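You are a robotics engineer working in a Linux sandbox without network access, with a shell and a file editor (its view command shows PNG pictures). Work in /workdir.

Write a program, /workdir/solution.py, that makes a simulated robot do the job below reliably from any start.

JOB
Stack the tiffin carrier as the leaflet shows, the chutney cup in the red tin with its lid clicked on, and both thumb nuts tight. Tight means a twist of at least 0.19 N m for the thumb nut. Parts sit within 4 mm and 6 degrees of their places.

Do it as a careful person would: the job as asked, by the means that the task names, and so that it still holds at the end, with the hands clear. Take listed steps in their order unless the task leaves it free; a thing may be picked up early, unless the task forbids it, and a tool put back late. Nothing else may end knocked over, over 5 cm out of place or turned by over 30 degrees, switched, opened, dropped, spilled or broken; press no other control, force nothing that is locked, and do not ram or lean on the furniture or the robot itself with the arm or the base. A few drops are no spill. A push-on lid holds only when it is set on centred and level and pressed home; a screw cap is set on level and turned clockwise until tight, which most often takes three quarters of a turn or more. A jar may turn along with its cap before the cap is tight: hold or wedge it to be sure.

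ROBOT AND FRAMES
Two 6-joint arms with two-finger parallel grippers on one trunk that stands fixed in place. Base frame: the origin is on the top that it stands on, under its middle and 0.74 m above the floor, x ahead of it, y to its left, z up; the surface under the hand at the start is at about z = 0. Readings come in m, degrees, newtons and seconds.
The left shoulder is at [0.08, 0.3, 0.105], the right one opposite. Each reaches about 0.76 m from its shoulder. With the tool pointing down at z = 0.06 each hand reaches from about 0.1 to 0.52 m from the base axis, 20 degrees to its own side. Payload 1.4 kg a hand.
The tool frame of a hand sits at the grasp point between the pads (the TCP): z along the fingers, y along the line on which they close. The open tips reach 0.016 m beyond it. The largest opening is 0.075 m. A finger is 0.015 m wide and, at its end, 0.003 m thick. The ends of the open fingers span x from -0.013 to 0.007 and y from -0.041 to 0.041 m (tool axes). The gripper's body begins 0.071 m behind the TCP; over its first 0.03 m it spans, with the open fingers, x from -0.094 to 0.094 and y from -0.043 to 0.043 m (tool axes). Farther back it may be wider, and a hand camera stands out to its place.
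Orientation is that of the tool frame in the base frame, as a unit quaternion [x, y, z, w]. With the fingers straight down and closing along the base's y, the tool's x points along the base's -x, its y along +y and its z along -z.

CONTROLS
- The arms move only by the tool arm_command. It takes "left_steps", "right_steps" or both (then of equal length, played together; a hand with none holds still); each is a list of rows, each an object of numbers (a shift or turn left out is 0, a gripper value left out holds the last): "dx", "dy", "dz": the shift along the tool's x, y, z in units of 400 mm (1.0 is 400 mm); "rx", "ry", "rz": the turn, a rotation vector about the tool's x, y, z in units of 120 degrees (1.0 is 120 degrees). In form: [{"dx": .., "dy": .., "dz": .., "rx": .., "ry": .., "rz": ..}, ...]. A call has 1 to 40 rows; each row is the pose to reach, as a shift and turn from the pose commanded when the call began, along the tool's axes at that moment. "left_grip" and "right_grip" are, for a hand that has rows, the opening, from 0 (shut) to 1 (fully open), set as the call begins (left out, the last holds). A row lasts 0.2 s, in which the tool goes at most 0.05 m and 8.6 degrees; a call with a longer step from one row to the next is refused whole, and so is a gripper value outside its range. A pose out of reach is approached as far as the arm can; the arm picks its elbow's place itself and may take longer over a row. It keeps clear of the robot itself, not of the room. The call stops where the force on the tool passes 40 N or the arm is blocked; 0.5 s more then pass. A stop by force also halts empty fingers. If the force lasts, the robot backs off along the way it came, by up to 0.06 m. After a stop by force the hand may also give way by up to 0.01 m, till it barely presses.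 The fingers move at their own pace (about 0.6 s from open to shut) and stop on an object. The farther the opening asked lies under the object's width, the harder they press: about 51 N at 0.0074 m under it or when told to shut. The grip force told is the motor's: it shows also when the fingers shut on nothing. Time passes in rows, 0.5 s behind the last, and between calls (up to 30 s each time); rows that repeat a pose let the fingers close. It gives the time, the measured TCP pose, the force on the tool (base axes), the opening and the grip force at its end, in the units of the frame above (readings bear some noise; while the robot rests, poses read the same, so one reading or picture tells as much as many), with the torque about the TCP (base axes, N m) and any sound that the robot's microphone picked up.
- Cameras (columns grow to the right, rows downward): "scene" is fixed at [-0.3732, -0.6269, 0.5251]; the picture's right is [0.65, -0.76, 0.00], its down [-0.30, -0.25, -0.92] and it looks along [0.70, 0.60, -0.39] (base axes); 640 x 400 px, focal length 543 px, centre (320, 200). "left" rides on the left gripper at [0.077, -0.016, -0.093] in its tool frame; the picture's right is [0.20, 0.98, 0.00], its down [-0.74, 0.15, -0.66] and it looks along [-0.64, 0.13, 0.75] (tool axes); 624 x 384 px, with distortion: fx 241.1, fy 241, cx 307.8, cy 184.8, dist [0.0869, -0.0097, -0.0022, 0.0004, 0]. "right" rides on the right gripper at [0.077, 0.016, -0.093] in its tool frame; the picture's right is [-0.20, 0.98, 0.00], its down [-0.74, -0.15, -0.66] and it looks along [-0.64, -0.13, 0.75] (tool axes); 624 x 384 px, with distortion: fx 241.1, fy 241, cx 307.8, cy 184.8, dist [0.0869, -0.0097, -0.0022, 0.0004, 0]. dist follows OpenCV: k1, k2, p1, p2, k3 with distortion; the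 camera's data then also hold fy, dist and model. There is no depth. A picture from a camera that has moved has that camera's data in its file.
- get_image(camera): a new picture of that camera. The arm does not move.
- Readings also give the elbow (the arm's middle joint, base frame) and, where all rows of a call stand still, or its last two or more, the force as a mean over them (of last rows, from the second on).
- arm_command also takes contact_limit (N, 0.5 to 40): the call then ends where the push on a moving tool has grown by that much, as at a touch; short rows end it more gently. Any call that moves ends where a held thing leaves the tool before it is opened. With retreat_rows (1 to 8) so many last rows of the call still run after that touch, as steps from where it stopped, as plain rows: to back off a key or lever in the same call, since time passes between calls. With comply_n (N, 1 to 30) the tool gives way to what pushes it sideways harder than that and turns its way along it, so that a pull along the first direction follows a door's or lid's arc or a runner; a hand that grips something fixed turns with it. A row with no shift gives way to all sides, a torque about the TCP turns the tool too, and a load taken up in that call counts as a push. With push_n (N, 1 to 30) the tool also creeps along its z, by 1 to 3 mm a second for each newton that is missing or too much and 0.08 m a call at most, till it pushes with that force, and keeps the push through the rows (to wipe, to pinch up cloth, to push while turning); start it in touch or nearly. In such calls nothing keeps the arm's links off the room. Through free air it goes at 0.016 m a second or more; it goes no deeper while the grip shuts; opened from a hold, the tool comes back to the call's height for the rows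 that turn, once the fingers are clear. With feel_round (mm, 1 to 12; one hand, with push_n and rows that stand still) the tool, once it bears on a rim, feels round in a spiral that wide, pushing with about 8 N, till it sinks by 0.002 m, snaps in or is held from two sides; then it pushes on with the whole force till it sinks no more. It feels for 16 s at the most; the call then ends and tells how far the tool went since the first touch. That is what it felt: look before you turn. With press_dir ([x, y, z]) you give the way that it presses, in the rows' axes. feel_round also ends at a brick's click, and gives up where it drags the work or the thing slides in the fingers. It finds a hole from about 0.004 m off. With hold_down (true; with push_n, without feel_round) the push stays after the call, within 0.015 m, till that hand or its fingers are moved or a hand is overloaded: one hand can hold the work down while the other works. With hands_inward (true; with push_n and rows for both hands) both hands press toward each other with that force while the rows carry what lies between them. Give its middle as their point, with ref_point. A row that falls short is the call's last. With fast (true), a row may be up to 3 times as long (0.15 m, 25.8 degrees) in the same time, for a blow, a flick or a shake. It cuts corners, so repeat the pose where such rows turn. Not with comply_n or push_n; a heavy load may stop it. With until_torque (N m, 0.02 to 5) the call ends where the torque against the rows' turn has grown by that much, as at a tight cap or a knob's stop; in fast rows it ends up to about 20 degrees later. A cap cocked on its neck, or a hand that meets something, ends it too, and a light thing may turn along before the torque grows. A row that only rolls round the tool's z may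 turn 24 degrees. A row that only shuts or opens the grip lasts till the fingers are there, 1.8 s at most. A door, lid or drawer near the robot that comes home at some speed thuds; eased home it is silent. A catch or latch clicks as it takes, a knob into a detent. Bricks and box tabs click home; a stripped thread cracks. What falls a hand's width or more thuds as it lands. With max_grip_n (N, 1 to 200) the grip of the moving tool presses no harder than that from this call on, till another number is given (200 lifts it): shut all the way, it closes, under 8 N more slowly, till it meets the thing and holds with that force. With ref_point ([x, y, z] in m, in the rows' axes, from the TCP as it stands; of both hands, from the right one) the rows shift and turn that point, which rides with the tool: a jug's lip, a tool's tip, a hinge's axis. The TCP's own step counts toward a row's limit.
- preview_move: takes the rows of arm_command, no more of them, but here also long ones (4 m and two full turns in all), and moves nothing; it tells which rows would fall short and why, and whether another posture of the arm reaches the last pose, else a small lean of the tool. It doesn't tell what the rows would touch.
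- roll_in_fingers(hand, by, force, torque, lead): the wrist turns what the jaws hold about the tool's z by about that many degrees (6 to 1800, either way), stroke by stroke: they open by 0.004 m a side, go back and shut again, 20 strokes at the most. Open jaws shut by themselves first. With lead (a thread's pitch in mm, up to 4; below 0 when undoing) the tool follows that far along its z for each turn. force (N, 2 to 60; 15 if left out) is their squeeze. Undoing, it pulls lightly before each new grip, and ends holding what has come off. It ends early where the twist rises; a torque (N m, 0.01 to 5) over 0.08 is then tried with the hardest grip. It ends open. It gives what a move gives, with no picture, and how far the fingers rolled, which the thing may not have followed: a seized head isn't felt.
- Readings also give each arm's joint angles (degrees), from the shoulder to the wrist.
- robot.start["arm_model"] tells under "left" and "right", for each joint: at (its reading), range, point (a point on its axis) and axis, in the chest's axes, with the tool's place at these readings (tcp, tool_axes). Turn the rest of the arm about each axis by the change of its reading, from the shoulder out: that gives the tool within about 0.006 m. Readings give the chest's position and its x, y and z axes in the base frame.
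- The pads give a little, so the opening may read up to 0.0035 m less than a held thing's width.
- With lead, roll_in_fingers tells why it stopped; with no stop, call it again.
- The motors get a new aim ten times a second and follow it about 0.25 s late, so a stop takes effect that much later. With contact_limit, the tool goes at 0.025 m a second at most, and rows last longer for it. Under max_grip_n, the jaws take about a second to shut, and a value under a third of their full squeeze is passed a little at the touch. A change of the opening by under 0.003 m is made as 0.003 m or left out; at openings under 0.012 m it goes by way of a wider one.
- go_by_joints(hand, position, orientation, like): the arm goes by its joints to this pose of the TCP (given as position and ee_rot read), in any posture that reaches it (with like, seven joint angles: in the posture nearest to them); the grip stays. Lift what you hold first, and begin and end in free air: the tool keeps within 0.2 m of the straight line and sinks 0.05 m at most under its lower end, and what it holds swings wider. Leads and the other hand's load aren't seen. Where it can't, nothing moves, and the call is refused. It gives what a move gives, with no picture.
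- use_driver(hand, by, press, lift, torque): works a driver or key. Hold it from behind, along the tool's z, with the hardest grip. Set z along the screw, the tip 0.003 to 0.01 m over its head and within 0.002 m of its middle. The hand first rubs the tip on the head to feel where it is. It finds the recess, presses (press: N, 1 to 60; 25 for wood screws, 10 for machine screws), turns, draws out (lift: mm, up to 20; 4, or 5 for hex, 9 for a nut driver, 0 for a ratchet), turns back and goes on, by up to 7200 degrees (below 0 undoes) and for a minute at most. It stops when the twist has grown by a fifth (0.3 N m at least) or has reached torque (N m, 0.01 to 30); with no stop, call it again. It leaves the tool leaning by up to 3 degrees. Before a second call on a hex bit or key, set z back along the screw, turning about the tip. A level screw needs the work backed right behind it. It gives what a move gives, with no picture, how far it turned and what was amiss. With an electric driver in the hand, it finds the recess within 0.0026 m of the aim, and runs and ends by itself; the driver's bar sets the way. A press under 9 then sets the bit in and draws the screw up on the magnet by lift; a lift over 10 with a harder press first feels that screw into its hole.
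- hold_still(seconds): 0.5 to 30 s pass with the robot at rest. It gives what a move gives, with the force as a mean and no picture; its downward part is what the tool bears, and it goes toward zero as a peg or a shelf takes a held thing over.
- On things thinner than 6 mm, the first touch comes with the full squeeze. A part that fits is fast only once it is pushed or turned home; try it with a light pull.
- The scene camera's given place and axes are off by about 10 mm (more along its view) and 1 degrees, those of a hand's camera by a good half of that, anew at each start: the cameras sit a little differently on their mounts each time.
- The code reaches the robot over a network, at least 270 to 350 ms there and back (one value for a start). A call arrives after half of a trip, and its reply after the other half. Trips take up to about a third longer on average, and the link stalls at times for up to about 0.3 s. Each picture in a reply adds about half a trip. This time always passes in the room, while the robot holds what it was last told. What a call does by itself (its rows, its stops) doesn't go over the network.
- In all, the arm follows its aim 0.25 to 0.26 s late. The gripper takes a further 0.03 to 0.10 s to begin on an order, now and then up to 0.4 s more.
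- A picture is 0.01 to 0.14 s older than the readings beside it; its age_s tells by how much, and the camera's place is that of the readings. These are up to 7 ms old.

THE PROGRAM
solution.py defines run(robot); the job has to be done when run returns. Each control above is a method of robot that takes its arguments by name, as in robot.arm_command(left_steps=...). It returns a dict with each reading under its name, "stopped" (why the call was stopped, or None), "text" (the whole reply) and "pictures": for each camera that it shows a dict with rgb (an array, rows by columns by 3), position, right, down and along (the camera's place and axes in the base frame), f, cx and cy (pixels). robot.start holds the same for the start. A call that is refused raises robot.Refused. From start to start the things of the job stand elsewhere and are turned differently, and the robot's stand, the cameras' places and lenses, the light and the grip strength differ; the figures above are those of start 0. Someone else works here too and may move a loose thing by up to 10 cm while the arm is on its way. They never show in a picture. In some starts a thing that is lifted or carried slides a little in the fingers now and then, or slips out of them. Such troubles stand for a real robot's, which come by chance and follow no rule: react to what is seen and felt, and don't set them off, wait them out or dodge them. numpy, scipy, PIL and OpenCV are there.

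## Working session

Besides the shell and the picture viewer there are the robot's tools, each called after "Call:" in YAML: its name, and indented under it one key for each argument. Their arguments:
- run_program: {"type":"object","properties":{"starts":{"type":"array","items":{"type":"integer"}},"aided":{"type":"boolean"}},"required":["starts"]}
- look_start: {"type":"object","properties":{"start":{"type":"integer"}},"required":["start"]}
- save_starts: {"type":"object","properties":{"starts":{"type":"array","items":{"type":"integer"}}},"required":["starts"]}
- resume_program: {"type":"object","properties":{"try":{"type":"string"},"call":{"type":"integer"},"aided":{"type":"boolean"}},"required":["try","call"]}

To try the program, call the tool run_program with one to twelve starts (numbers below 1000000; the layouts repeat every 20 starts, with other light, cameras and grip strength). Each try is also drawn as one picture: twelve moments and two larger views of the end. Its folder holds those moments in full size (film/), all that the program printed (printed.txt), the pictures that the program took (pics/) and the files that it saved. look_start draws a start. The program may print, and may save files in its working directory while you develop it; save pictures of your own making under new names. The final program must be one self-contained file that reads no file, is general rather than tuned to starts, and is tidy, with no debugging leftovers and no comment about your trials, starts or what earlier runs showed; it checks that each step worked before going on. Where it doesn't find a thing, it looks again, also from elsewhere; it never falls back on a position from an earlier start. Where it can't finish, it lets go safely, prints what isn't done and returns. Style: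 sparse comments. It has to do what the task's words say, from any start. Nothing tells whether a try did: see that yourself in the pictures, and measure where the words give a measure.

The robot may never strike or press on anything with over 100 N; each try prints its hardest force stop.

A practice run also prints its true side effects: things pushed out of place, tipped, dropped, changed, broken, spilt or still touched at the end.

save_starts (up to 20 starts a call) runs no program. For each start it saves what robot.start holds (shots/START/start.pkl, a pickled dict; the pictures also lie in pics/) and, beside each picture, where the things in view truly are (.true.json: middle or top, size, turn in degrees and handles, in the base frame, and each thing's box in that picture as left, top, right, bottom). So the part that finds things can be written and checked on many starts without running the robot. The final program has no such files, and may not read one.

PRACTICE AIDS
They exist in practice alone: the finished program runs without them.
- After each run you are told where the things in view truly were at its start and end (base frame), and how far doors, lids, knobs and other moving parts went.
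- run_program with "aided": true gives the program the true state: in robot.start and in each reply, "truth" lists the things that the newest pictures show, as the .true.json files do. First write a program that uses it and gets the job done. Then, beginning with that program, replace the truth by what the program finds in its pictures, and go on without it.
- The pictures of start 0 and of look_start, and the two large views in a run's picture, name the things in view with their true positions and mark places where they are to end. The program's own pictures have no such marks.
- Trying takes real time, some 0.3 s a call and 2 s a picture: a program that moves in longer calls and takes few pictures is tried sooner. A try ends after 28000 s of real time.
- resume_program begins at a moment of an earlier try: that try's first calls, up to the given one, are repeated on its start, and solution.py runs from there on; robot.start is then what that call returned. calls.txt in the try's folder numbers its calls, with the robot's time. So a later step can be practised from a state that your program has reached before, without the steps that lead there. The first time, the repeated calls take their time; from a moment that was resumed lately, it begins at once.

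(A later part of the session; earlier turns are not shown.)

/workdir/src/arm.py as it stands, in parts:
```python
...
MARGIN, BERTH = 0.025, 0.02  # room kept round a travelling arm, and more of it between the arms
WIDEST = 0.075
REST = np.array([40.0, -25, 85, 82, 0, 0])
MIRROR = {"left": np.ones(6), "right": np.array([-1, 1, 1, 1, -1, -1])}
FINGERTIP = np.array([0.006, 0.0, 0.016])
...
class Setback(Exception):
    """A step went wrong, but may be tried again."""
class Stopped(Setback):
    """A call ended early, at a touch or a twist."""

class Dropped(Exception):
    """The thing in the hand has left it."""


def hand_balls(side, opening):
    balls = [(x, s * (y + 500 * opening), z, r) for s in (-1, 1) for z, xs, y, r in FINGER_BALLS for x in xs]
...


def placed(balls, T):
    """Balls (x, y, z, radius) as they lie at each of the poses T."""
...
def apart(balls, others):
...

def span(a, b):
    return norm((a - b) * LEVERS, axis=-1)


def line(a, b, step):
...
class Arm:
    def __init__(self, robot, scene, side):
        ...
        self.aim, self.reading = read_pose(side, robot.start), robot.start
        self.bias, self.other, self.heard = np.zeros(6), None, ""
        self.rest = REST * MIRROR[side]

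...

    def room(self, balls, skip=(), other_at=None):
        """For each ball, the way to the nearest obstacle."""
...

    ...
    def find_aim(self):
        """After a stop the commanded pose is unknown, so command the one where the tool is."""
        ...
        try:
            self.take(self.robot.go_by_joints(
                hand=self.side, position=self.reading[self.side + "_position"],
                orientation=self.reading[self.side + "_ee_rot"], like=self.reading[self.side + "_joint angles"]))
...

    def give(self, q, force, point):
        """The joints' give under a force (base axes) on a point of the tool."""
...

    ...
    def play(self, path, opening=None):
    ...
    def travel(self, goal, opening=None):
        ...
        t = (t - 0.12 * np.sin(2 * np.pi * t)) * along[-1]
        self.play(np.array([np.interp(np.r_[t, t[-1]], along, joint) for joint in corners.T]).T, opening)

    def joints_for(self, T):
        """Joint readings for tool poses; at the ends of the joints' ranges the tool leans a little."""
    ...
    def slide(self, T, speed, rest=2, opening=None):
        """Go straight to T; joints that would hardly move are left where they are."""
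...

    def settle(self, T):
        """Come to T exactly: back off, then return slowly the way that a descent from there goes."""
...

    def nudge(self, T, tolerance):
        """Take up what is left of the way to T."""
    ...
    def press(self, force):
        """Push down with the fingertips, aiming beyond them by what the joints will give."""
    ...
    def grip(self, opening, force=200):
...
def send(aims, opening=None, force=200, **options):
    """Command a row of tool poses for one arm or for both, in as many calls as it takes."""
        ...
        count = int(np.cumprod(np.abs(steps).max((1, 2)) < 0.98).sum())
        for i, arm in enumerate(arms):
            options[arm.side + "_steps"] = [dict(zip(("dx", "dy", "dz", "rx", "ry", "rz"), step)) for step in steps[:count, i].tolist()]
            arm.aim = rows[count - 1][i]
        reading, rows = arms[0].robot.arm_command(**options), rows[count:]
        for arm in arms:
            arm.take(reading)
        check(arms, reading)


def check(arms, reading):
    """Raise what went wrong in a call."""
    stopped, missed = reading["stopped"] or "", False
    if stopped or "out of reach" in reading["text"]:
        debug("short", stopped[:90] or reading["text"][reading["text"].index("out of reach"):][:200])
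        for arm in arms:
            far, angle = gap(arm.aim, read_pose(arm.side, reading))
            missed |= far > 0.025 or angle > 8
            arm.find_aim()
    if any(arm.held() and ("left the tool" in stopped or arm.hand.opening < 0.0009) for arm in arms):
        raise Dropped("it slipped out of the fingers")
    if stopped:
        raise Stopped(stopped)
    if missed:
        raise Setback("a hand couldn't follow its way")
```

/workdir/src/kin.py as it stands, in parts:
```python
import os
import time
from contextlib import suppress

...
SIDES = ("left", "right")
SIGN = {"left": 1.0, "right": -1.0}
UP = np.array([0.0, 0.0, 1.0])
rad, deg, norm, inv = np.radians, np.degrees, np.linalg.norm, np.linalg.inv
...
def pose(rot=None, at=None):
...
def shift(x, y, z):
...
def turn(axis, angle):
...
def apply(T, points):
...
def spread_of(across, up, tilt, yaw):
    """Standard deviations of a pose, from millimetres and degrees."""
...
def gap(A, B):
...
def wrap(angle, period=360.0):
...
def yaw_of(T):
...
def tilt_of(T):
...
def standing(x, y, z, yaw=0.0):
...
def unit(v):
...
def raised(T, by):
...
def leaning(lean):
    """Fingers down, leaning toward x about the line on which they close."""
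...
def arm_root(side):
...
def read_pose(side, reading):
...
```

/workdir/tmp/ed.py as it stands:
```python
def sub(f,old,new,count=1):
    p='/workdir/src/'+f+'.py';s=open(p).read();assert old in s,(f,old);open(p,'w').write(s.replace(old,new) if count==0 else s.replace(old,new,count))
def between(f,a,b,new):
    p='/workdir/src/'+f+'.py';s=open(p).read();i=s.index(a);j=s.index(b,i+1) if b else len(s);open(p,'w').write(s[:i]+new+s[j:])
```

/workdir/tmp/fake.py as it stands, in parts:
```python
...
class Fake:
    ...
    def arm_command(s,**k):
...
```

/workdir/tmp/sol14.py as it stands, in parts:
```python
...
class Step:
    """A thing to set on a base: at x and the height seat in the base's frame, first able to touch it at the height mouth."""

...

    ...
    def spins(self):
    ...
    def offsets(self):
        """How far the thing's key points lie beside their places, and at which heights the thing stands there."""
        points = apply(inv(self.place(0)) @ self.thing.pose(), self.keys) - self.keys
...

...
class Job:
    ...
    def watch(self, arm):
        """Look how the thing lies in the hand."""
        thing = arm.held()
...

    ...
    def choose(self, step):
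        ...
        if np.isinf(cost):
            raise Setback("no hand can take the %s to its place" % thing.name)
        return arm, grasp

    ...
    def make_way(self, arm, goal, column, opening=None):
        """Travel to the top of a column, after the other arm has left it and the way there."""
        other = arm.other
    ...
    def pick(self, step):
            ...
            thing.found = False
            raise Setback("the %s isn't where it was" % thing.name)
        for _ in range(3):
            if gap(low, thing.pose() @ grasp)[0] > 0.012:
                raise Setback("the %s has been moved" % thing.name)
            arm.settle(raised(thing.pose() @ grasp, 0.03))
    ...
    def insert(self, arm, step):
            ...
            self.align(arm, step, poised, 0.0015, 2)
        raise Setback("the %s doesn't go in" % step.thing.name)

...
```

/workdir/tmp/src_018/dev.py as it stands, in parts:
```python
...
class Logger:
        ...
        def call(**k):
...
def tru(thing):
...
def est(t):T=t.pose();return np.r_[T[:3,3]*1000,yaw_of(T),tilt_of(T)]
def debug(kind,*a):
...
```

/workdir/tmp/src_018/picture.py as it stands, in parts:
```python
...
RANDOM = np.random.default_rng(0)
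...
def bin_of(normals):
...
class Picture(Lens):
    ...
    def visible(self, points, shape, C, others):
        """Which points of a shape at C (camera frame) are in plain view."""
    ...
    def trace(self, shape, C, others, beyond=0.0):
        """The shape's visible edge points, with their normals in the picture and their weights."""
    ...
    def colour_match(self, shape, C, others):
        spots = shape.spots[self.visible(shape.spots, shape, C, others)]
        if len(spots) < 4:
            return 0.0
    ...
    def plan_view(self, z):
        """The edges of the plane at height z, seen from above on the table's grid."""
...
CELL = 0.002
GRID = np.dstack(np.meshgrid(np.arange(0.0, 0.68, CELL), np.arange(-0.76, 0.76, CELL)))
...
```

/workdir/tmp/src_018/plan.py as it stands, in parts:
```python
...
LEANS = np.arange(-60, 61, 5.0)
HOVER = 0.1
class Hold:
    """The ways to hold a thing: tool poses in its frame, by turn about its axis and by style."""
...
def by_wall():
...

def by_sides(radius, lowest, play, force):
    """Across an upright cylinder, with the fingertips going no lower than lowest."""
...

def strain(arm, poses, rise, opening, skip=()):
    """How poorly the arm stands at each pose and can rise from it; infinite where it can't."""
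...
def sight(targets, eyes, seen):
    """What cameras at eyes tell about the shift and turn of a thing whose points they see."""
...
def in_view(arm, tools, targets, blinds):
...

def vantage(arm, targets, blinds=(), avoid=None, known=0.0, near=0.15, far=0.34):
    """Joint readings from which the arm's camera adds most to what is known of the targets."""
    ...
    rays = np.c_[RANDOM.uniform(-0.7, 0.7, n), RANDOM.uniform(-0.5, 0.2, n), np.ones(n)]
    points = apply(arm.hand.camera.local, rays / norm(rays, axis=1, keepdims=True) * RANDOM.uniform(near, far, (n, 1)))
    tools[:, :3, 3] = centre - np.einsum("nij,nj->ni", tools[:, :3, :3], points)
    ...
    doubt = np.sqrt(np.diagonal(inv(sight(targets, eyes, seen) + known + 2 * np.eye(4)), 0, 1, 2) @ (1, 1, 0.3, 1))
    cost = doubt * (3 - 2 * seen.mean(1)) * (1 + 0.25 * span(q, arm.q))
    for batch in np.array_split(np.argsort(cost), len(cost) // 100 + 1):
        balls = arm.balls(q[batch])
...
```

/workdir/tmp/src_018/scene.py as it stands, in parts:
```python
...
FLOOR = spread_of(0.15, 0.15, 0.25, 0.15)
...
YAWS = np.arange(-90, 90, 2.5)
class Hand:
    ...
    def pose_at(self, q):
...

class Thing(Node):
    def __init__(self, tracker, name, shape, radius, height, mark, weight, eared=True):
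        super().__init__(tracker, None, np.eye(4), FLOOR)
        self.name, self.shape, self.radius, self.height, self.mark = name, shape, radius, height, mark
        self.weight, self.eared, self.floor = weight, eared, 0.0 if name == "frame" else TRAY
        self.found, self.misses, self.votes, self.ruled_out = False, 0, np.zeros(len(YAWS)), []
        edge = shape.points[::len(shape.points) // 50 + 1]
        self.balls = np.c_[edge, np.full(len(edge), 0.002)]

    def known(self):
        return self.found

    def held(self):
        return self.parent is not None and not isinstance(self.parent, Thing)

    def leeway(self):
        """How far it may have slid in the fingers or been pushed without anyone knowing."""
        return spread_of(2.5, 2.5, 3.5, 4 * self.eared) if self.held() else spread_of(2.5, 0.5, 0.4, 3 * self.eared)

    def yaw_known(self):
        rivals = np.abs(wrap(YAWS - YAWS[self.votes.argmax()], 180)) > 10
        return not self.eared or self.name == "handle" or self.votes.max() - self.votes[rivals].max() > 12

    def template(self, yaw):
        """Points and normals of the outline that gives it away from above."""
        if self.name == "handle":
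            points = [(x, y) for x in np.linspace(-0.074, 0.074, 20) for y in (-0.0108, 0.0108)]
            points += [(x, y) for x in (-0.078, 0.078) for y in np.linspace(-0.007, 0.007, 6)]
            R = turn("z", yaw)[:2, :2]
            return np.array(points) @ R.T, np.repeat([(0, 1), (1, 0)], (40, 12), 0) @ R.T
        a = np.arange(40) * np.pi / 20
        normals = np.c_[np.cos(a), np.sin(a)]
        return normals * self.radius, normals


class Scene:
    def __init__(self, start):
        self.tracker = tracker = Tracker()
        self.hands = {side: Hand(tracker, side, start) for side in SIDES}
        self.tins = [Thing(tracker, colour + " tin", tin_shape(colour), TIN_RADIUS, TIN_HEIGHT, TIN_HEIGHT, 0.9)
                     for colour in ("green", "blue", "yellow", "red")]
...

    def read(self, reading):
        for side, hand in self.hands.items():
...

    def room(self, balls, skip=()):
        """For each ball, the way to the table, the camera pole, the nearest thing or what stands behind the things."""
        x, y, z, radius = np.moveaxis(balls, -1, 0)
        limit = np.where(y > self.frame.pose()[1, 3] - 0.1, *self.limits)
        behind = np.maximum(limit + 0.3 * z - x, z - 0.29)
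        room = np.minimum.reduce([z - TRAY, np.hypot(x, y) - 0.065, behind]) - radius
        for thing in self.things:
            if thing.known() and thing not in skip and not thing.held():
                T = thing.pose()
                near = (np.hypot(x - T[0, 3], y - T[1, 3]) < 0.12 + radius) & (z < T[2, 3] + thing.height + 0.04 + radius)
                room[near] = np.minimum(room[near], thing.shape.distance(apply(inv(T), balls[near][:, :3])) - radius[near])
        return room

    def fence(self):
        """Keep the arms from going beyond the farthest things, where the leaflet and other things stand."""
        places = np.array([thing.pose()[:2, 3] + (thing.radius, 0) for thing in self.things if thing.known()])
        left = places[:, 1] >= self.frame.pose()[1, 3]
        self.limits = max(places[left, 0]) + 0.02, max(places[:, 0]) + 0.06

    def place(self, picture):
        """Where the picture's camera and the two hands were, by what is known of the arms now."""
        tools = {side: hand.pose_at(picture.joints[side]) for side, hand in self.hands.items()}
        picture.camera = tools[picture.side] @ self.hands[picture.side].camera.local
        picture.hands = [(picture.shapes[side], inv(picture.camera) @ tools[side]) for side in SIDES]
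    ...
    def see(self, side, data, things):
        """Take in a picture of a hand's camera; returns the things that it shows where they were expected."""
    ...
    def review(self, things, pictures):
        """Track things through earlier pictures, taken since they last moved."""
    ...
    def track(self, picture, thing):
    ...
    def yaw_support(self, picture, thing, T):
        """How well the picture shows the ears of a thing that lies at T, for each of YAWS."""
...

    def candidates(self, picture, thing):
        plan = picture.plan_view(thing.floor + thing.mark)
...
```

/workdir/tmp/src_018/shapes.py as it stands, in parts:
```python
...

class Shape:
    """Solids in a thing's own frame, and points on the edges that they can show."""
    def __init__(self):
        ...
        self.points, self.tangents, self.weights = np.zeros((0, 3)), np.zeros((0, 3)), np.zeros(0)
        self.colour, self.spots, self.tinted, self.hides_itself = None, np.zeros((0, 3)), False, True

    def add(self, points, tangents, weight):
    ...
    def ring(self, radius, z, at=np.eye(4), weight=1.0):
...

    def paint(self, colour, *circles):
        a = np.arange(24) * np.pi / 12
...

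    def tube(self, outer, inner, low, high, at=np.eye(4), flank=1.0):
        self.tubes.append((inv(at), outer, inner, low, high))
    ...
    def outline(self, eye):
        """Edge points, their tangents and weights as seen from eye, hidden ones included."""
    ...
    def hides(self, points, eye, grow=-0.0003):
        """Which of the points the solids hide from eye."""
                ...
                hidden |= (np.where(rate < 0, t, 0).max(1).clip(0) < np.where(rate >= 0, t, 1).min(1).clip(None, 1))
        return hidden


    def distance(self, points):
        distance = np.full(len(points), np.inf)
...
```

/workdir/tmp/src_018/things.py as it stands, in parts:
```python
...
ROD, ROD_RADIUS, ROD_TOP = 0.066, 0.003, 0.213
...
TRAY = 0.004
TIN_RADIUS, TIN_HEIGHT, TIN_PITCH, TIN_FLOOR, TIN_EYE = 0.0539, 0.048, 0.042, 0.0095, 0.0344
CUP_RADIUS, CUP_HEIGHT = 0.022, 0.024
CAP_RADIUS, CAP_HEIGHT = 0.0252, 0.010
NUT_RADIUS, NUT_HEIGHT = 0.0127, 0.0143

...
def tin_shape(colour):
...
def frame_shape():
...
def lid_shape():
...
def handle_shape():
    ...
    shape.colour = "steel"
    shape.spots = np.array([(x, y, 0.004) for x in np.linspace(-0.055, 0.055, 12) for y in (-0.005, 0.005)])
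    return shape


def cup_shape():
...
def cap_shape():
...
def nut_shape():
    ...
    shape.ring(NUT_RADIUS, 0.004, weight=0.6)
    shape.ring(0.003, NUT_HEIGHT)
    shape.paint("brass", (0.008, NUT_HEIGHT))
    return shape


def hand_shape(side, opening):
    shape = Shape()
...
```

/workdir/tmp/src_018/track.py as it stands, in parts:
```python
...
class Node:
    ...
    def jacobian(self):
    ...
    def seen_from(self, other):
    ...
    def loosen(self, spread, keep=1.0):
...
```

```bash
cd /workdir && cat > tmp/e1.py <<'E'
exec(open('tmp/ed.py').read())
sub('kin','import time\n','')
# ---- shapes
sub('shapes','''        self.colour, self.spots, self.tinted, self.hides_itself = None, np.zeros((0, 3)), False, True
''','''        self.colour, self.spots, self.low_spots, self.tinted, self.hides_itself = None, None, None, False, True
''')
between('shapes','    def paint(','    def tube(','')
sub('shapes','''class Shape:''','''def circles(*sizes):
    """Points on circles about the z axis, each given by its radius and height."""
    a = np.arange(24) * np.pi / 12
    return np.concatenate([np.c_[r * np.cos(a), r * np.sin(a), np.full(24, z)] for r, z in sizes])


class Shape:''')
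sub('shapes','''        return hidden


''','''        return hidden

''')
import re
p='/workdir/src/things.py';s=open(p).read()
s=re.sub(r'shape\.paint\((\w+|"\w+"), (.*)\)\n',r'shape.colour, shape.spots = \1, circles(\2)\n',s);open(p,'w').write(s)
sub('things','''    shape.ring(0.003, NUT_HEIGHT)
    shape.colour, shape.spots = "brass", circles((0.008, NUT_HEIGHT))
''','''    shape.ring(0.003, NUT_HEIGHT)
    shape.tube(0.0073, 0, 0, 0.004, flank=0)
    shape.ring(0.0073, 0, weight=0.6)
    shape.colour, shape.spots = "brass", circles((0.008, NUT_HEIGHT))
    shape.low_spots = circles((NUT_RADIUS, 0.009), (0.01, 0.004))
''')
sub('things','''    shape.colour, shape.spots = "steel", circles((0.006, CUP_HEIGHT), (0.015, CUP_HEIGHT))
''','''    shape.colour, shape.spots = "steel", circles((0.006, CUP_HEIGHT), (0.015, CUP_HEIGHT))
    shape.low_spots = circles((CUP_RADIUS, CUP_HEIGHT / 2))
''')
sub('things','''for y in (-0.005, 0.005)])
''','''for y in (-0.005, 0.005)])
    shape.low_spots = shape.spots * (1, 0.0108 / 0.005, 0.5)
''')
sub('things','NUT_RADIUS, NUT_HEIGHT = 0.0127, 0.0143','NUT_RADIUS, NUT_HEIGHT, NUT_START, NUT_SEAT, THREAD_PITCH = 0.0127, 0.0143, 0.209, 0.2025, 0.001')
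sub('picture','''        spots = shape.spots[self.visible(shape.spots, shape, C, others)]
''','''        spots = shape.spots if shape.low_spots is None or unit(inv(C)[:3, 3])[2] > 0.3 else shape.low_spots
        spots = spots[self.visible(spots, shape, C, others)]
''')
# ---- scene
between('scene','class Thing(Node):','    def read(self, reading):','''class Thing(Node):
    """A part; mark is the height of its plainest outline, and it can come to rest tipped by the angles in falls."""

    def __init__(self, tracker, name, shape, radius, height, mark, weight, eared=True, falls=()):
        super().__init__(tracker, None, np.eye(4), FLOOR)
        self.name, self.shape, self.radius, self.height, self.mark = name, shape, radius, height, mark
        self.weight, self.eared, self.floor = weight, eared, 0.0 if name == "frame" else TRAY
        self.known, self.tumbled, self.misses, self.votes = False, False, 0, np.zeros(len(YAWS))
        self.rests = [np.eye(4)] + [raised(turn("x", a), -apply(turn("x", a), shape.points)[:, 2].min()) for a in falls]
        edge = shape.points[::len(shape.points) // 50 + 1]
        self.balls = np.c_[edge, np.full(len(edge), 0.002)]

    def held(self):
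        return self.parent is not None and not isinstance(self.parent, Thing)

    def lose(self):
        self.attach(None)
        self.known, self.tumbled = False, True

    def leeway(self):
        """How far it may have slid in the fingers or been pushed without anyone knowing."""
        if self.held() or self.tumbled:
            return spread_of(2.5, 2.5, 3.5, 4 * self.eared)
        return spread_of(2.5, 0.5, 0.4, 3 * self.eared)

    def yaw_known(self):
        rivals = np.abs(wrap(YAWS - YAWS[self.votes.argmax()], 180)) > 10
        return not self.eared or self.name == "handle" or self.votes.max() - self.votes[rivals].max() > 12

    def template(self, rest):
        """The outline that gives it away from above: its points, normals and height, and the yaws to try."""
        if tilt_of(rest) > 1:
            eye = apply(inv(rest), UP)
            points, tangents, _ = self.shape.outline(eye)
            along = tangents @ rest[:2, :3].T
            shown = np.flatnonzero(~self.shape.hides(points, eye) & (norm(along, axis=1) > 0.4 * norm(tangents, axis=1)))
            shown = shown[::len(shown) // 60 + 1]
            points = apply(rest, points[shown])
            return points[:, :2], along[shown, ::-1] * (1, -1), points[:, 2].mean(), range(0, 360, 5 if self.eared else 20)
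        if self.name == "handle":
            points = [(x, y) for x in np.linspace(-0.074, 0.074, 20) for y in (-0.0108, 0.0108)]
            points += [(x, y) for x in (-0.078, 0.078) for y in np.linspace(-0.007, 0.007, 6)]
            return np.array(points), np.repeat([(0, 1), (1, 0)], (40, 12), 0), self.mark, range(0, 180, 5)
        a = np.arange(40) * np.pi / 20
        normals = np.c_[np.cos(a), np.sin(a)]
        return normals * self.radius, normals, self.mark, [0]


class Scene:
    def __init__(self, start):
        self.tracker = tracker = Tracker()
        self.hands = {side: Hand(tracker, side, start) for side in SIDES}
        self.tins = [Thing(tracker, colour + " tin", tin_shape(colour), TIN_RADIUS, TIN_HEIGHT, TIN_HEIGHT, 0.9)
                     for colour in ("green", "blue", "yellow", "red")]
        self.cap = Thing(tracker, "cup lid", cap_shape(), CAP_RADIUS, CAP_HEIGHT, CAP_HEIGHT, 0.05, False)
        self.frame = Thing(tracker, "frame", frame_shape(), 0.057, ROD_TOP, 0.0083, 2.0)
        self.lid = Thing(tracker, "tiffin lid", lid_shape(), 0.0553, 0.0251, 0.0086, 0.7)
        self.handle = Thing(tracker, "handle", handle_shape(), 0.03, 0.041, 0.004, 0.5, True, [97])
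        self.cup = Thing(tracker, "chutney cup", cup_shape(), CUP_RADIUS, CUP_HEIGHT, CUP_HEIGHT, 0.2, False, [90])
        self.nuts = [Thing(tracker, name + " thumb nut", nut_shape(), NUT_RADIUS, NUT_HEIGHT, NUT_HEIGHT, 0.2, False, [36, 90, 180])
                     for name in ("first", "second")]
        self.things = self.tins + [self.cap, self.lid, self.frame, self.handle, self.cup] + self.nuts
        self.album, self.focus, self.homes, self.limits = [], [], {}, (np.inf, np.inf)

    def loose(self):
        return [thing for thing in self.things if thing.known and thing.parent is None]

    def stack(self):
        return [thing for thing in self.things if thing.parent is self.frame and thing.eared]

    def near(self):
        """The things that matter to the work in hand."""
        return [thing for thing in self.things if thing in self.focus + [self.frame] + self.stack()[-2:]]

''')
between('scene','    def room(self','    def place(self','''    def room(self, balls, skip=()):
        """For each ball, the way to the table, the camera pole, the nearest thing or what stands behind the things."""
        x, y, z, radius = np.moveaxis(balls, -1, 0)
        floor = min([TRAY] + [max(apply(thing.pose(), thing.shape.points)[:, 2].min(), 0) for thing in skip])
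        limit = np.where(y > self.frame.pose()[1, 3] - 0.1, *self.limits)
        behind = np.maximum(limit + 0.3 * z - x, z - 0.29)
        room = np.minimum.reduce([z - floor, np.hypot(x, y) - 0.065, behind]) - radius
        for thing in self.things:
            if (thing.known or thing is self.frame) and thing not in skip and not thing.held():
                T = thing.pose()
                near = (np.hypot(x - T[0, 3], y - T[1, 3]) < 0.12 + radius) & (z < T[2, 3] + thing.height + 0.04 + radius)
                room[near] = np.minimum(room[near], thing.shape.distance(apply(inv(T), balls[near][:, :3])) - radius[near])
        return room

    def fence(self):
        """Note where things lie, and keep the arms from going beyond them, where the leaflet stands."""
        for thing in self.loose():
            if thing.pose()[2, 3] < 0.02:
                self.homes[tuple(thing.pose()[:2, 3].round(2))] = thing.radius
        x, y = np.array([(0.35, 1.0)] + [(x + radius, y) for (x, y), radius in self.homes.items()]).T
        self.limits = x[y > self.frame.pose()[1, 3] - 0.15].max() + 0.02, x.max() + 0.06

''')
between('scene','    def candidates(',None,'''    def candidates(self, picture, thing, rest, floor):
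        """The likeliest poses of a thing that lies on a floor in one of its attitudes."""
        points, normals, height, yaws = thing.template(rest)
        plan, pad = picture.plan_view(floor + height), 45
        padded, (rows, columns) = np.pad(plan, ((0, 0), (pad, pad), (pad, pad))), plan.shape[1:]
        best, which = np.zeros((2, rows, columns), np.int16)
        for yaw in yaws:
            R, score = turn("z", yaw)[:2, :2], np.zeros_like(best)
            for k, (u, v) in zip(bin_of(normals @ R.T), np.round(points @ R.T / CELL).astype(int) + pad):
                score += padded[k, v:v + rows, u:u + columns]
            best, which = np.maximum(best, score), np.where(score > best, yaw, which)
        if floor > TRAY:
            best *= norm(GRID - self.frame.pose()[:2, 3], axis=2) < 0.06
        peaks = np.argwhere((best == ndimage.maximum_filter(best, 9)) & (best > 12 * len(points)))
        rivals = [other for other in self.things if other.known and other is not thing and not other.held()
                  and (other.parent is None and floor <= TRAY or other.radius == thing.radius)]
        share, found = 0.3 if thing.tumbled else 0.8, []
        for v, u in peaks[np.argsort(-best[tuple(peaks.T)])][:40]:
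            T = standing(*GRID[v, u], floor, which[v, u]) @ rest
            if (all(norm((other.pose() - T)[:2, 3]) > share * (other.radius + thing.radius) for other in rivals)
                    and picture.colour_match(thing.shape, inv(picture.camera) @ T, []) > 0.3):
                found.append(T)
        return found[:4]

    def places(self, picture, thing):
        """Where the picture suggests that a thing lies; one that has fallen may have tipped, or lie on the stack."""
        if not thing.tumbled:
            return self.candidates(picture, thing, np.eye(4), thing.floor)
        floors = [TRAY / 2] + [top.pose()[2, 3] + TIN_FLOOR for top in self.stack()[:5][-1:] if not thing.eared]
        return [T for floor in floors for rest in thing.rests for T in self.candidates(picture, thing, rest, floor)]

    def find(self, thing, pictures, least=0.0, guesses=()):
        """Search the pictures for a thing that lies loose; all that show a place have a say on it."""
        camera, found = self.hands[pictures[-1].side].camera.jacobian(), []
        tilt = 0.5 + deg(np.sqrt(np.trace((camera @ self.tracker.cov @ camera.T)[3:, 3:]) / 3))
        spread, reach = spread_of(4 * tilt, 3 * tilt, tilt, 4 if thing.eared else 0.5), 4
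        if thing.tumbled:
            spread, reach = spread_of(4 * tilt, 4 * tilt, 8, 8 if thing.eared else 0.5), np.inf
        cov = np.diag(spread ** 2)
        for picture in pictures:
            self.place(picture)
        for picture in pictures:
            for T in list(guesses) + self.places(picture, thing):
                if any(gap(T, other)[0] < 0.008 and T[:3, 2] @ other[:3, 2] > 0.95 for _, other in found):
                    continue
                match = self.match(picture, thing, T, cov, reach=reach)
                if thing.eared and thing is not self.handle and match.quality > 0.25:
                    T = T @ turn("z", YAWS[self.yaw_support(picture, thing, picture.camera @ match.pose()).argmax()] - yaw_of(T))
                    match = self.match(picture, thing, T, cov, reach=reach)
                if match.amount > 10 and match.quality > 0.5 and match.colour > 0.5:
                    if thing.tumbled:
                        T = picture.camera @ match.pose()
                    views = [match] + [self.match(p, thing, T, cov) for p in pictures if p is not picture]
                    found.append((sum(view.evidence() for view in views), T))
                    debug("find", picture, thing, match, T, found[-1][0])
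        evidence, T = max(found, key=lambda f: f[0], default=(0, None))
        if evidence > least:
            up = 0.3 if thing is self.frame else 2.5 if self.homes else 1
            thing.reset(None, T, spread / 1.5 if thing.tumbled else spread_of(5 * tilt, up, 0.4, 4 if thing.eared else 0.5))
            thing.known, thing.misses, thing.votes = True, 0, np.zeros(len(YAWS))
        return evidence > least
''')
sub('scene','.known()','.known',0)
# ---- arm
between('arm','class Dropped','def hand_balls','')
sub('arm','''        self.bias, self.other, self.heard = np.zeros(6), None, ""
''','''        self.bias, self.other, self.heard, self.perch = np.zeros(6), None, "", 0.0
''')
between('arm','        try:\n            self.take(self.robot.go_by','    def give(','''        with suppress(self.robot.Refused):
            self.take(self.robot.go_by_joints(
                hand=self.side, position=self.reading[self.side + "_position"],
                orientation=self.reading[self.side + "_ee_rot"], like=self.reading[self.side + "_joint angles"]))

''')
sub('arm','''for joint in corners.T]).T, opening)
''','''for joint in corners.T]).T, opening)
        self.perch = self.hand.pose_at(goal)[2, 3]
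''')
sub('arm','''    def settle(self, T):''','''    def rise(self):
        """Go up to the height from which the hand came down; slanting fingers first draw off what is between them."""
        if self.pose()[2, 3] < self.perch - 0.004 and abs(self.pose()[2, 1]) > 0.2 and not self.held():
            self.slide(drawn_off(self.pose(), 0.028), 0.04, 0)
        if self.pose()[2, 3] < self.perch - 0.004:
            self.slide(raised(self.pose(), self.perch - self.pose()[2, 3]), 0.06)

    def settle(self, T):''')
sub('arm','''def span(a, b):''','''def drawn_off(T, by):
    """A tool pose moved back and up, but not along the line on which the fingers close."""
    return shift(*unit(UP - T[2, 1] * T[:3, 1] - abs(T[2, 1]) * T[:3, 2]) * by) @ T


def span(a, b):''')
between('arm','        for i, arm in enumerate(arms):\n            options',None,'''        for i, arm in enumerate(arms):
            options[arm.side + "_steps"] = [dict(zip(("dx", "dy", "dz", "rx", "ry", "rz"), step)) for step in steps[:count, i].tolist()]
        reading = arms[0].robot.arm_command(**options)
        for arm, aim in zip(arms, rows[count - 1]):
            arm.aim = aim
            arm.take(reading)
        del rows[:count]
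        check(arms, reading)


def check(arms, reading):
    """Raise what went wrong in a call."""
    stopped, missed = reading["stopped"] or "", False
    if stopped or "out of reach" in reading["text"]:
        debug("short", stopped[:90] or reading["text"][reading["text"].index("out of reach"):][:200])
        for arm in arms:
            far, angle = gap(arm.aim, read_pose(arm.side, reading))
            missed |= far > 0.025 or angle > 8
            arm.find_aim()
    for arm in (arms[0], arms[0].other):
        if arm.held() and ("left the tool" in stopped and arm in arms or arm.hand.opening < EMPTY):
            arm.held().lose()
            raise Setback("it slipped out of the fingers")
    if stopped:
        raise Stopped(stopped)
    if missed:
        raise Setback("a hand couldn't follow its way")
''')
sub('arm','WIDEST = 0.075','WIDEST, EMPTY = 0.075, 0.0009')
# ---- plan
between('plan','def by_sides(','def strain(','''def by_sides(radius, lowest, middle, play, force):
    """Across a cylinder: from above with the fingertips no lower than lowest, or round its middle if it has tipped."""
    drop = np.maximum(*(x * np.sin(rad(LEANS)) + z * np.cos(rad(LEANS)) for x, z in ((0.0055, 0.0025), (-0.008, -0.0025))))
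    styles, awkward = [shift(0, 0, lowest + drop) @ leaning(LEANS) @ shift(-0.001, 0, -0.0135)], [LEANS]
    for depth, unease in ((0.009, 70), (0.013, 85)):
        styles.append(shift(0, 0, middle) @ leaning(np.arange(75, 286, 15.0)) @ shift(0, 0, -depth))
        awkward.append(np.full(len(styles[-1]), unease))
    return Hold(np.concatenate(styles), np.concatenate(awkward), 48, 2 * radius, play, force)


def by_bar():
    lean, tilt = (a.ravel() for a in np.meshgrid(LEANS, np.arange(-100, 101, 5.0)))
    styles = shift(0, 0, 0.034) @ turn("x", tilt) @ leaning(lean) @ shift(0.002, 0, np.where(np.abs(tilt) > 60, -0.012, -0.004))
    return Hold(styles, np.hypot(lean, np.minimum(np.abs(tilt), 75)), 2, 0.0134, 0.009, 200)


''')
sub('plan','def vantage(arm, targets, blinds=(), avoid=None, known=0.0, near=0.15, far=0.34):','def vantage(arm, targets, blinds, known, avoid=None, steep=-1.0):')
sub('plan','RANDOM.uniform(near, far, (n, 1))','RANDOM.uniform(0.15, 0.34, (n, 1))')
sub('plan','''    cost = doubt * (3 - 2 * seen.mean(1)) * (1 + 0.25 * span(q, arm.q))
''','''    shallow = (steep - (eyes - centre)[:, 2] / norm(eyes - centre, axis=1)).clip(0)
    cost = doubt * (3 - 2 * seen.mean(1)) * (1 + 0.25 * span(q, arm.q)) * (1 + 10 * shallow)
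''')
E
python tmp/e1.py && cat > src/job.py <<'E'


# ---------------------------------------------------------------- steps

OVER_RODS = ROD_TOP + 0.012


class Step:
    """A thing to set on a base: at x and the height seat in the base's frame, first able to touch it at the height mouth."""

    def __init__(self, thing, hold, base, seat, mouth, eye=0.0, x=0.0, thread=0.0):
        self.thing, self.hold, self.base, self.seat, self.mouth, self.x, self.thread = thing, hold, base, seat, mouth, x, thread
        self.keys = np.array([(-ROD, 0, eye), (ROD, 0, eye)] if thing.eared else [(0, 0, eye)])
        self.spins = np.arange(0, 360, 180 if thing.eared else 7.5)
        self.spin, self.fumbles, self.tried = 0.0, 0, dict.fromkeys(SIDES, 0)

    def place(self, height, spin=None):
        return self.base.pose() @ shift(self.x, 0, height) @ turn("z", self.spin if spin is None else spin)

    def tool(self, height, spin=None):
        return self.place(height, spin) @ inv(self.thing.local)

    def top(self):
        return OVER_RODS - self.base.pose()[2, 3]

    def strain(self, arm, tools):
        """The strain of setting the thing in place, by turn along the first axis; a nut needs room to turn on."""
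        cost = strain(arm, tools, self.top() - self.seat, self.hold.loose, [self.thing])
        return cost + sum(np.minimum(np.roll(cost, k, 0), 3) / 6 for k in range(1, 9) if self.thread)

    def marks(self):
        """Points of the thing, and of what is under it, that a camera should see."""
        if self.thing.eared:
            eye = self.keys[0, 2]
            return np.array([(s * x, 0, z) for s in (-1, 1) for x, z in ((ROD, eye - 0.02), (ROD + 0.014, eye + 0.003))])
        r = self.thing.radius + 0.002
        return np.array([(r, 0, -0.005), (-r, 0, -0.005), (0, r, self.thing.height), (0, -r, self.thing.height)])

    def offsets(self):
        """How far the thing's key points lie beside their places, and at which heights the thing stands there."""
        x, y, z = apply(inv(self.place(0)) @ self.thing.pose(), self.keys).T
        return np.hypot(np.abs(x) - np.abs(self.keys[:, 0]), y), z - self.keys[:, 2]

    def nearest_seat(self):
        """The pose in the base's frame that the thing has if it is in place."""
        local = inv(self.base.pose()) @ self.thing.pose()
        height, yaw = np.clip(local[2, 3], self.seat - self.thread, self.seat), yaw_of(local)
        return standing(self.x, 0, height, yaw - wrap(yaw, 180) * self.thing.eared)

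    def seated(self):
        (beside, heights), seat = self.offsets(), self.nearest_seat()
        limit = 0.0035 if self.thing.eared or self.thread else 0.0025
        return (beside.max() < limit + 0.0005 and np.abs(heights - seat[2, 3]).max() < limit
                and tilt_of(inv(self.base.pose()) @ self.thing.pose()) < (9 if self.thread else 5))

    def sure(self):
        """Whether the height and the tilt of the thing on its base are known well enough to judge them."""
        G = self.thing.seen_from(self.base)[1]
        return (np.diag(G @ self.thing.tracker.cov @ G.T) < spread_of(2, 1.2, 2.5 if self.thread else 1.6, 360) ** 2).all()


def leaflet(scene):
    frame, red = scene.frame, scene.tins[3]
    steps = [Step(tin, by_wall(), frame, 0.005 + i * TIN_PITCH, ROD_TOP - TIN_EYE, TIN_EYE) for i, tin in enumerate(scene.tins)]
    steps += [Step(scene.cup, by_sides(CUP_RADIUS, 0.011, 0.012, 0.008, 15), red, 0.0088, 0.0146),
              Step(scene.cap, by_sides(CAP_RADIUS, 0.0015, 0.005, 0.008, 20), scene.cup, 0.018, CUP_HEIGHT),
              Step(scene.lid, by_sides(0.0105, 0.0105, 0.018, 0.009, 200), frame, 0.173, ROD_TOP - 0.006, 0.006),
              Step(scene.handle, by_bar(), frame, 0.198, ROD_TOP)]
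    return steps + [Step(nut, by_sides(NUT_RADIUS, 0.002, 0.009, 0.008, 30), frame, NUT_START, ROD_TOP, 0, x, NUT_START - NUT_SEAT)
                    for nut, x in zip(scene.nuts, (-ROD, ROD))]


# ---------------------------------------------------------------- turning the nuts

NUT_OPEN, NUT_PINCH = 0.038, 0.024


class Winder:
    """A hand that turns a nut clockwise about its rod, from the heading first to the heading last."""

    def __init__(self, arm, step, style, first, last):
        self.arm, self.step, self.style, self.first, self.last = arm, step, style, first, last

    def heading(self):
        return self.first + wrap(yaw_of(self.arm.pose() @ inv(self.style)) - self.first)

    def height(self):
        return self.step.offsets()[1][0]

    def poses(self, headings):
        return shift(*self.step.place(max(self.height(), NUT_SEAT))[:3, 3]) @ turn("z", headings) @ self.style

    def backed(self, by):
        return self.poses((self.first + self.last) / 2) @ shift(0, 0, -by)

    def turned(self, angle):
        nut = self.step.thing
        nut.local = raised(nut.local, -angle / 360 * THREAD_PITCH)
        nut.loosen(spread_of(0, 0.12, 0, 0))


def stroke(ends, opening, rate, pull=(0, 0, 0), **options):
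    """Set the fingers to the opening, then turn each winder to its end, by about rate degrees a row."""
    rows = int(max(abs(end - winder.heading()) for winder, end in ends.items()) / rate)
    shares = np.cumsum(np.r_[0, 0, 0.5, np.ones(rows), 0.5, 0]) / (rows + 1)
    pulls, aims = shift(*np.outer(pull, np.minimum(3 * shares, 1))), {}
    for winder, end in ends.items():
        poses = pulls @ winder.poses(end + (winder.heading() - end) * (1 - shares))
        aims[winder.arm] = winder.arm.aims(winder.arm.joints_for(poses))
    send(aims, opening, **options)


def plunge(winders, start, end):
    """Move the hands along their fingers, from one distance off their nuts to another."""
    distances = np.r_[np.linspace(start, end, 6)[1:], end, end]
    send({w.arm: w.arm.aims(w.arm.joints_for(np.array([w.backed(d) for d in distances]))) for w in winders}, NUT_OPEN)


def widest_sweeps(arms, steps):
    """A winder for each nut, with the widest sweeps in which the two hands stay clear of each other."""
    leans, headings, options = np.flatnonzero(LEANS >= 10), -np.arange(0, 360, 5.0), []
    styles = raised(steps[0].hold.poses[0, leans], 0.0015)
    for pair in (steps, steps[::-1]):
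        able, balls = [], []
        for arm, step in zip(arms, pair):
            poses = shift(*step.place(NUT_SEAT)[:3, 3]) @ turn("z", headings[:, None]) @ styles
            able.append(strain(arm, poses, step.thread, NUT_OPEN, [step.thing]) < 3)
            balls.append(arm.balls(arm.hand.joints_for(poses[able[-1]]), NUT_OPEN))
        free = np.zeros(able[0].shape + able[1].shape, bool)
        for (i, a), first in zip(np.argwhere(able[0]), balls[0]):
            free[i, a][able[1]] = apart(balls[1], first).min(1) > BERTH + 0.005
        for sweep in range(5, 115, 5):
            free = free & np.roll(free, -1, 0)
            free = free & np.roll(free, -1, 2)
            if free.any():
                i, a, j, b = min(np.argwhere(free), key=lambda k: k[1] ** 2 + k[3] ** 2)
                options.append((sweep - a - b, [Winder(arm, step, styles[style], headings[k], headings[k] - sweep)
                                                for arm, step, style, k in zip(arms, pair, (a, b), (i, j))]))
    if not options:
        raise Setback("the hands can't get at both nuts")
    return max(options, key=lambda option: option[0])[1]


# ---------------------------------------------------------------- the job

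# joint readings of the left arm that overlook its side of the table
OVERVIEWS = np.array([(0, -15, 85, 82, 0, 0), (-25, -15, 85, 82, 0, 0), (30, -20, 87, 82, 30, -100),
                      (0, -15, 85, 82, 35, -100), (-15, -10, 85, 82, -35, 100), (-42, -5, 85, 80, -35, 100)], float)
SPOTS = np.array([(x, y, 0) for x in (0.19, 0.34, 0.49) for y in np.linspace(-0.54, 0.54, 7)])
CROSS = np.array([(1, 0, 0), (0, 1, 0), (-1, 0, 0), (0, -1, 0)])


class Unfinished(Exception):
    """The job can't go on."""


class Job:
    def __init__(self, robot):
        self.robot, self.scene = robot, Scene(robot.start)
        self.arms = left, right = [Arm(robot, self.scene, side) for side in SIDES]
        left.other, right.other = right, left
        self.steps = leaflet(self.scene)

    # ---- looking

    def look(self, arm, things=None):
        """Take a picture and return the things that it shows; loose ones that have left their places are sought in it."""
        scene, things = self.scene, things or self.scene.near()
        seen = arm.look(things)
        for thing in scene.loose():
            loaded = any(other.parent is thing for other in scene.things)
            if thing in things and thing.misses and not loaded and scene.find(thing, scene.album[-1:], 0.7):
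                debug("refound", thing.name, est(thing), tru(thing))
                if scene.track(scene.album[-1], thing):
                    seen.append(thing)
                if scene.homes:
                    scene.fence()
        return seen

    def survey(self):
        scene = self.scene
        for arm in self.arms:
            arm.play(line(arm.q, np.array([0, -5, 95, 82, 0, 0]), 0.025))
        for i, view in enumerate(OVERVIEWS):
            for arm in self.arms:
                with suppress(Setback):
                    arm.travel(view * MIRROR[arm.side], 0.0 if i == 1 else WIDEST)
                    self.look(arm, scene.things)
                    for thing in scene.tins + [scene.lid, scene.frame]:
                        if not thing.known and scene.find(thing, scene.album[-1:], 0.7):
                            scene.track(scene.album[-1], thing)
            if i == 4:
                self.arms[1].travel(self.arms[1].rest)
        for thing in scene.things:
            if not thing.known:
                scene.find(thing, scene.album)
        scene.review(scene.things, scene.album)
        scene.fence()

    def post(self, arm, targets, known, blinds=(), **options):
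        """Post a hand where it adds most to what is known of the targets; returns what is known then."""
        blinds = list(blinds) + [(thing.shape, thing.pose()) for thing in self.scene.stack()[3:4]]
        try:
            arm.travel(vantage(arm, targets, blinds, known, **options))
        except Blocked:
            debug("blocked", arm.side)
            known = 2 * known
        return 0.7 * known + sight(targets, *in_view(arm, arm.pose()[None], targets, blinds))

    def search(self, thing, guesses=()):
        """Look over the table from above, first where the thing was last, and check a find from a second side."""
        scene, last = self.scene, thing.pose()[:3, 3] * (1, 1, 0)
        spots = sorted(SPOTS, key=lambda spot: norm(spot - last))
        if last.any():
            spots = [guess[:3, 3] for guess in guesses[:1]] + [last] + spots
        for second_choice in (0, -1):
            for spot in spots:
                arm = sorted((arm for arm in self.arms if not arm.held()), key=lambda arm: norm(spot - arm_root(arm.side)))[second_choice]
                if norm(spot[:2] - arm.other.pose()[:2, 3]) < 0.25 and not arm.other.held():
                    arm.other.travel(arm.other.rest)
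                self.post(arm, spot + 0.1 * CROSS, 0.0, steep=0.9)
                self.look(arm, scene.things)
                if scene.find(thing, scene.album[-1:], 0.2, guesses):
                    targets = thing.pose()[:3, 3] + (thing.radius + 0.01) * CROSS + 0.01 * UP
                    self.post(arm, targets, 3 * sight(targets, *in_view(arm, arm.pose()[None], targets, [])), steep=0.6)
                    thing.known = False
                    self.look(arm, scene.things)
                    if scene.find(thing, scene.album[-2:], 1.0, guesses):
                        scene.review([thing], scene.album[-2:])
                        debug("refound", thing.name, est(thing), tru(thing))
                        return scene.fence()
        raise Unfinished("the %s can't be found" % thing.name)

    def watch(self, arm):
        """Look how the thing lies in the hand."""
        thing = arm.held()
        thing.loosen(spread_of(0.2, 0.2, 0.2, 0.2 * thing.eared))
        seen = self.look(arm)
        if thing not in seen:
            thing.loosen(spread_of(5, 5, 7, 7 * thing.eared))
            self.scene.track(self.scene.album[-1], thing)
            debug("unseen", thing.name, thing.misses)
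        return seen

    def inspect(self, arm, step):
        """Look with both hands; returns whether they see the base."""
        seen = self.watch(arm) + self.look(arm.other)
        debug("inspect", arm, step)
        return step.base in seen

    def assist(self, arm, step, known):
        """Post the other hand to watch a thing go in."""
        poised, tool = step.place(step.mouth + 0.005), step.tool(step.mouth + 0.005)
        marks, blinds = apply(poised, step.marks()), [(step.thing.shape, poised)]
        if known is None:
            stacked = [(thing.shape, thing.pose()) for thing in self.scene.stack()[3:4]]
            known = 0.5 * sight(marks, *in_view(arm, tool[None], marks, blinds + stacked))
        blinds.append((hand_shape(arm.side, arm.hand.opening), tool))
        return self.post(arm.other, marks, known, blinds, avoid=self.shaft(arm, step))

    def confirm(self, step):
        """Make sure that the thing sits in its place, looking from other sides while in doubt."""
        thing, known, sightings = step.thing, 0.0, 0
        for k in range(5):
            arm = sorted(self.arms, key=lambda arm: gap(arm.pose(), thing.pose())[0])[::-1][k > 2]
            if k:
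                known = self.post(arm, apply(step.place(step.seat), step.marks()), known, [(thing.shape, thing.pose())])
                thing.loosen(spread_of(1, 2, 2, 1) * (not step.seated()))
            sightings += thing in self.look(arm)
            debug("inspect", arm, step)
            if step.seated() and (step.sure() or sightings > 2):
                thing.attach(step.base)
                thing.tumbled = False
                spread = spread_of(0.3, 5, 1, 90) if step.thread else spread_of(1, 0.7, 0.7, 1 if thing.eared else 90)
                return self.scene.tracker.assume(thing, step.base, step.nearest_seat(), spread)
        thing.lose()
        thing.known = sightings > 1
        raise Setback("the %s isn't in its place" % thing.name)

    # ---- taking

    def lift(self, thing):
        """How far a thing has to rise from where it lies before it can travel."""
        on_frame = norm((thing.pose() - self.scene.frame.pose())[:2, 3]) < 0.08
        return max(OVER_RODS - thing.pose()[2, 3], 0.035) if on_frame else HOVER - thing.mark

    def taking(self, arm, step):
        """The cost of each of the ways to take the thing where it lies."""
        thing, hold = step.thing, step.hold
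        cost = strain(arm, thing.pose() @ hold.poses, self.lift(thing), hold.gape, [thing]) + (hold.awkward / 50) ** 2
        cost += ((-SIGN[arm.side] * thing.pose()[1, 3] - 0.03).clip(0) / 0.1) ** 2
        if thing.eared:
            seen = in_view(arm, hold.poses.reshape(-1, 4, 4), step.marks(), [(thing.shape, np.eye(4))])[1]
            cost += 1 - seen.mean(1).reshape(cost.shape)
        return cost

    def choose(self, step):
        """The cost, arm and hold that suit best both where the thing lies and where it goes; failed ones count less."""
        options = []
        for arm in self.arms:
            give = step.strain(arm, step.place(step.seat, 0) @ step.hold.poses)
            cost = self.taking(arm, step) + np.min([np.roll(give, -round(spin * len(give) / 360), 0) for spin in step.spins], 0)
            again = max(step.tried[arm.side] - 1, 0)
            best = (cost + RANDOM.uniform(0, again, cost.shape)).argmin()
            options.append((cost.flat[best] + again, cost.flat[best], arm, step.hold.poses.reshape(-1, 4, 4)[best]))
        debug("choose", step.thing.name, [round(o[0], 2) for o in options])
        return min(options, key=lambda option: option[0])[1:]

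    def berths(self, thing):
        """Poses in which a thing can be set down where things have lain, and how ill each suits for taking it again."""
        others = [other for other in self.scene.loose() if other is not thing]
        spots = [spot for spot, radius in self.scene.homes.items() if radius >= thing.radius
                 and all(norm(other.pose()[:2, 3] - spot) > other.radius + thing.radius + 0.01 for other in others)]
        spots = sorted(spots, key=lambda spot: norm(np.subtract(spot, (0.33, 0))))[:4]
        poses = np.reshape([standing(*spot, TRAY, yaw) @ rest for spot in spots for yaw in range(0, 360, 30) for rest in thing.rests], (-1, 4, 4))
        tight = self.scene.room(placed(thing.balls, raised(poses, 0.012)), [thing]).min(1) < 0.004
        return poses, 3 * (1 - poses[:, :3, 2] @ (-0.3, 0, 1)) + ((poses[:, :2, 3] - (0.33, 0)) ** 2).sum(1) / 0.25 ** 2 + 10 * tight

    def relay(self, step):
        """The cost, arm and hold to move a thing that lies badly to a better berth."""
        (berths, unfit), options = self.berths(step.thing), []
        for arm in self.arms:
            take = self.taking(arm, step).ravel()
            some = np.argsort(take + RANDOM.uniform(0, 3, take.shape))[:100]
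            grasps = step.hold.poses.reshape(-1, 4, 4)[some]
            cost = take[some] + (unfit[:, None] + strain(arm, berths[:, None] @ grasps, 0.06, step.hold.loose, [step.thing])).min(0, initial=np.inf)
            options.append((cost.min(), arm, grasps[cost.argmin()]))
        debug("relay", step.thing.name, [round(o[0], 2) for o in options])
        return min(options, key=lambda option: option[0])

    def column(self, arm, low, height, opening):
        return arm.balls(arm.joints_for(raised(low, np.linspace(0, height, 5))), opening).reshape(-1, 4)

    def shaft(self, arm, step):
        return self.column(arm, step.tool(step.seat), step.top() - step.seat, step.hold.loose)

    def make_way(self, arm, top, column, opening=None):
        """Travel to the top of a column, after the other arm has left it and the way there."""
        other = arm.other
        if apart(other.balls(other.q), column).min() > MARGIN + BERTH:
            with suppress(Blocked):
                return arm.travel(arm.joints_for(top), opening)
        other.travel(other.rest)
        arm.travel(arm.joints_for(top), opening)

    def pick(self, arm, step, grasp):
        thing, hold, lift = step.thing, step.hold, self.lift(step.thing)
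        low, step.tried[arm.side] = thing.pose() @ grasp, step.tried[arm.side] + 1
        self.make_way(arm, raised(drawn_off(low, 0.03), lift - 0.03), self.column(arm, low, lift, hold.gape), hold.gape)
        thing.loosen(spread_of(1.5, 0, 0, 1.5 * thing.eared))
        if thing not in self.look(arm, self.scene.things):
            thing.known = False
            raise Setback("the %s isn't where it was" % thing.name)
        for _ in range(3):
            if gap(low, thing.pose() @ grasp)[0] > 0.012:
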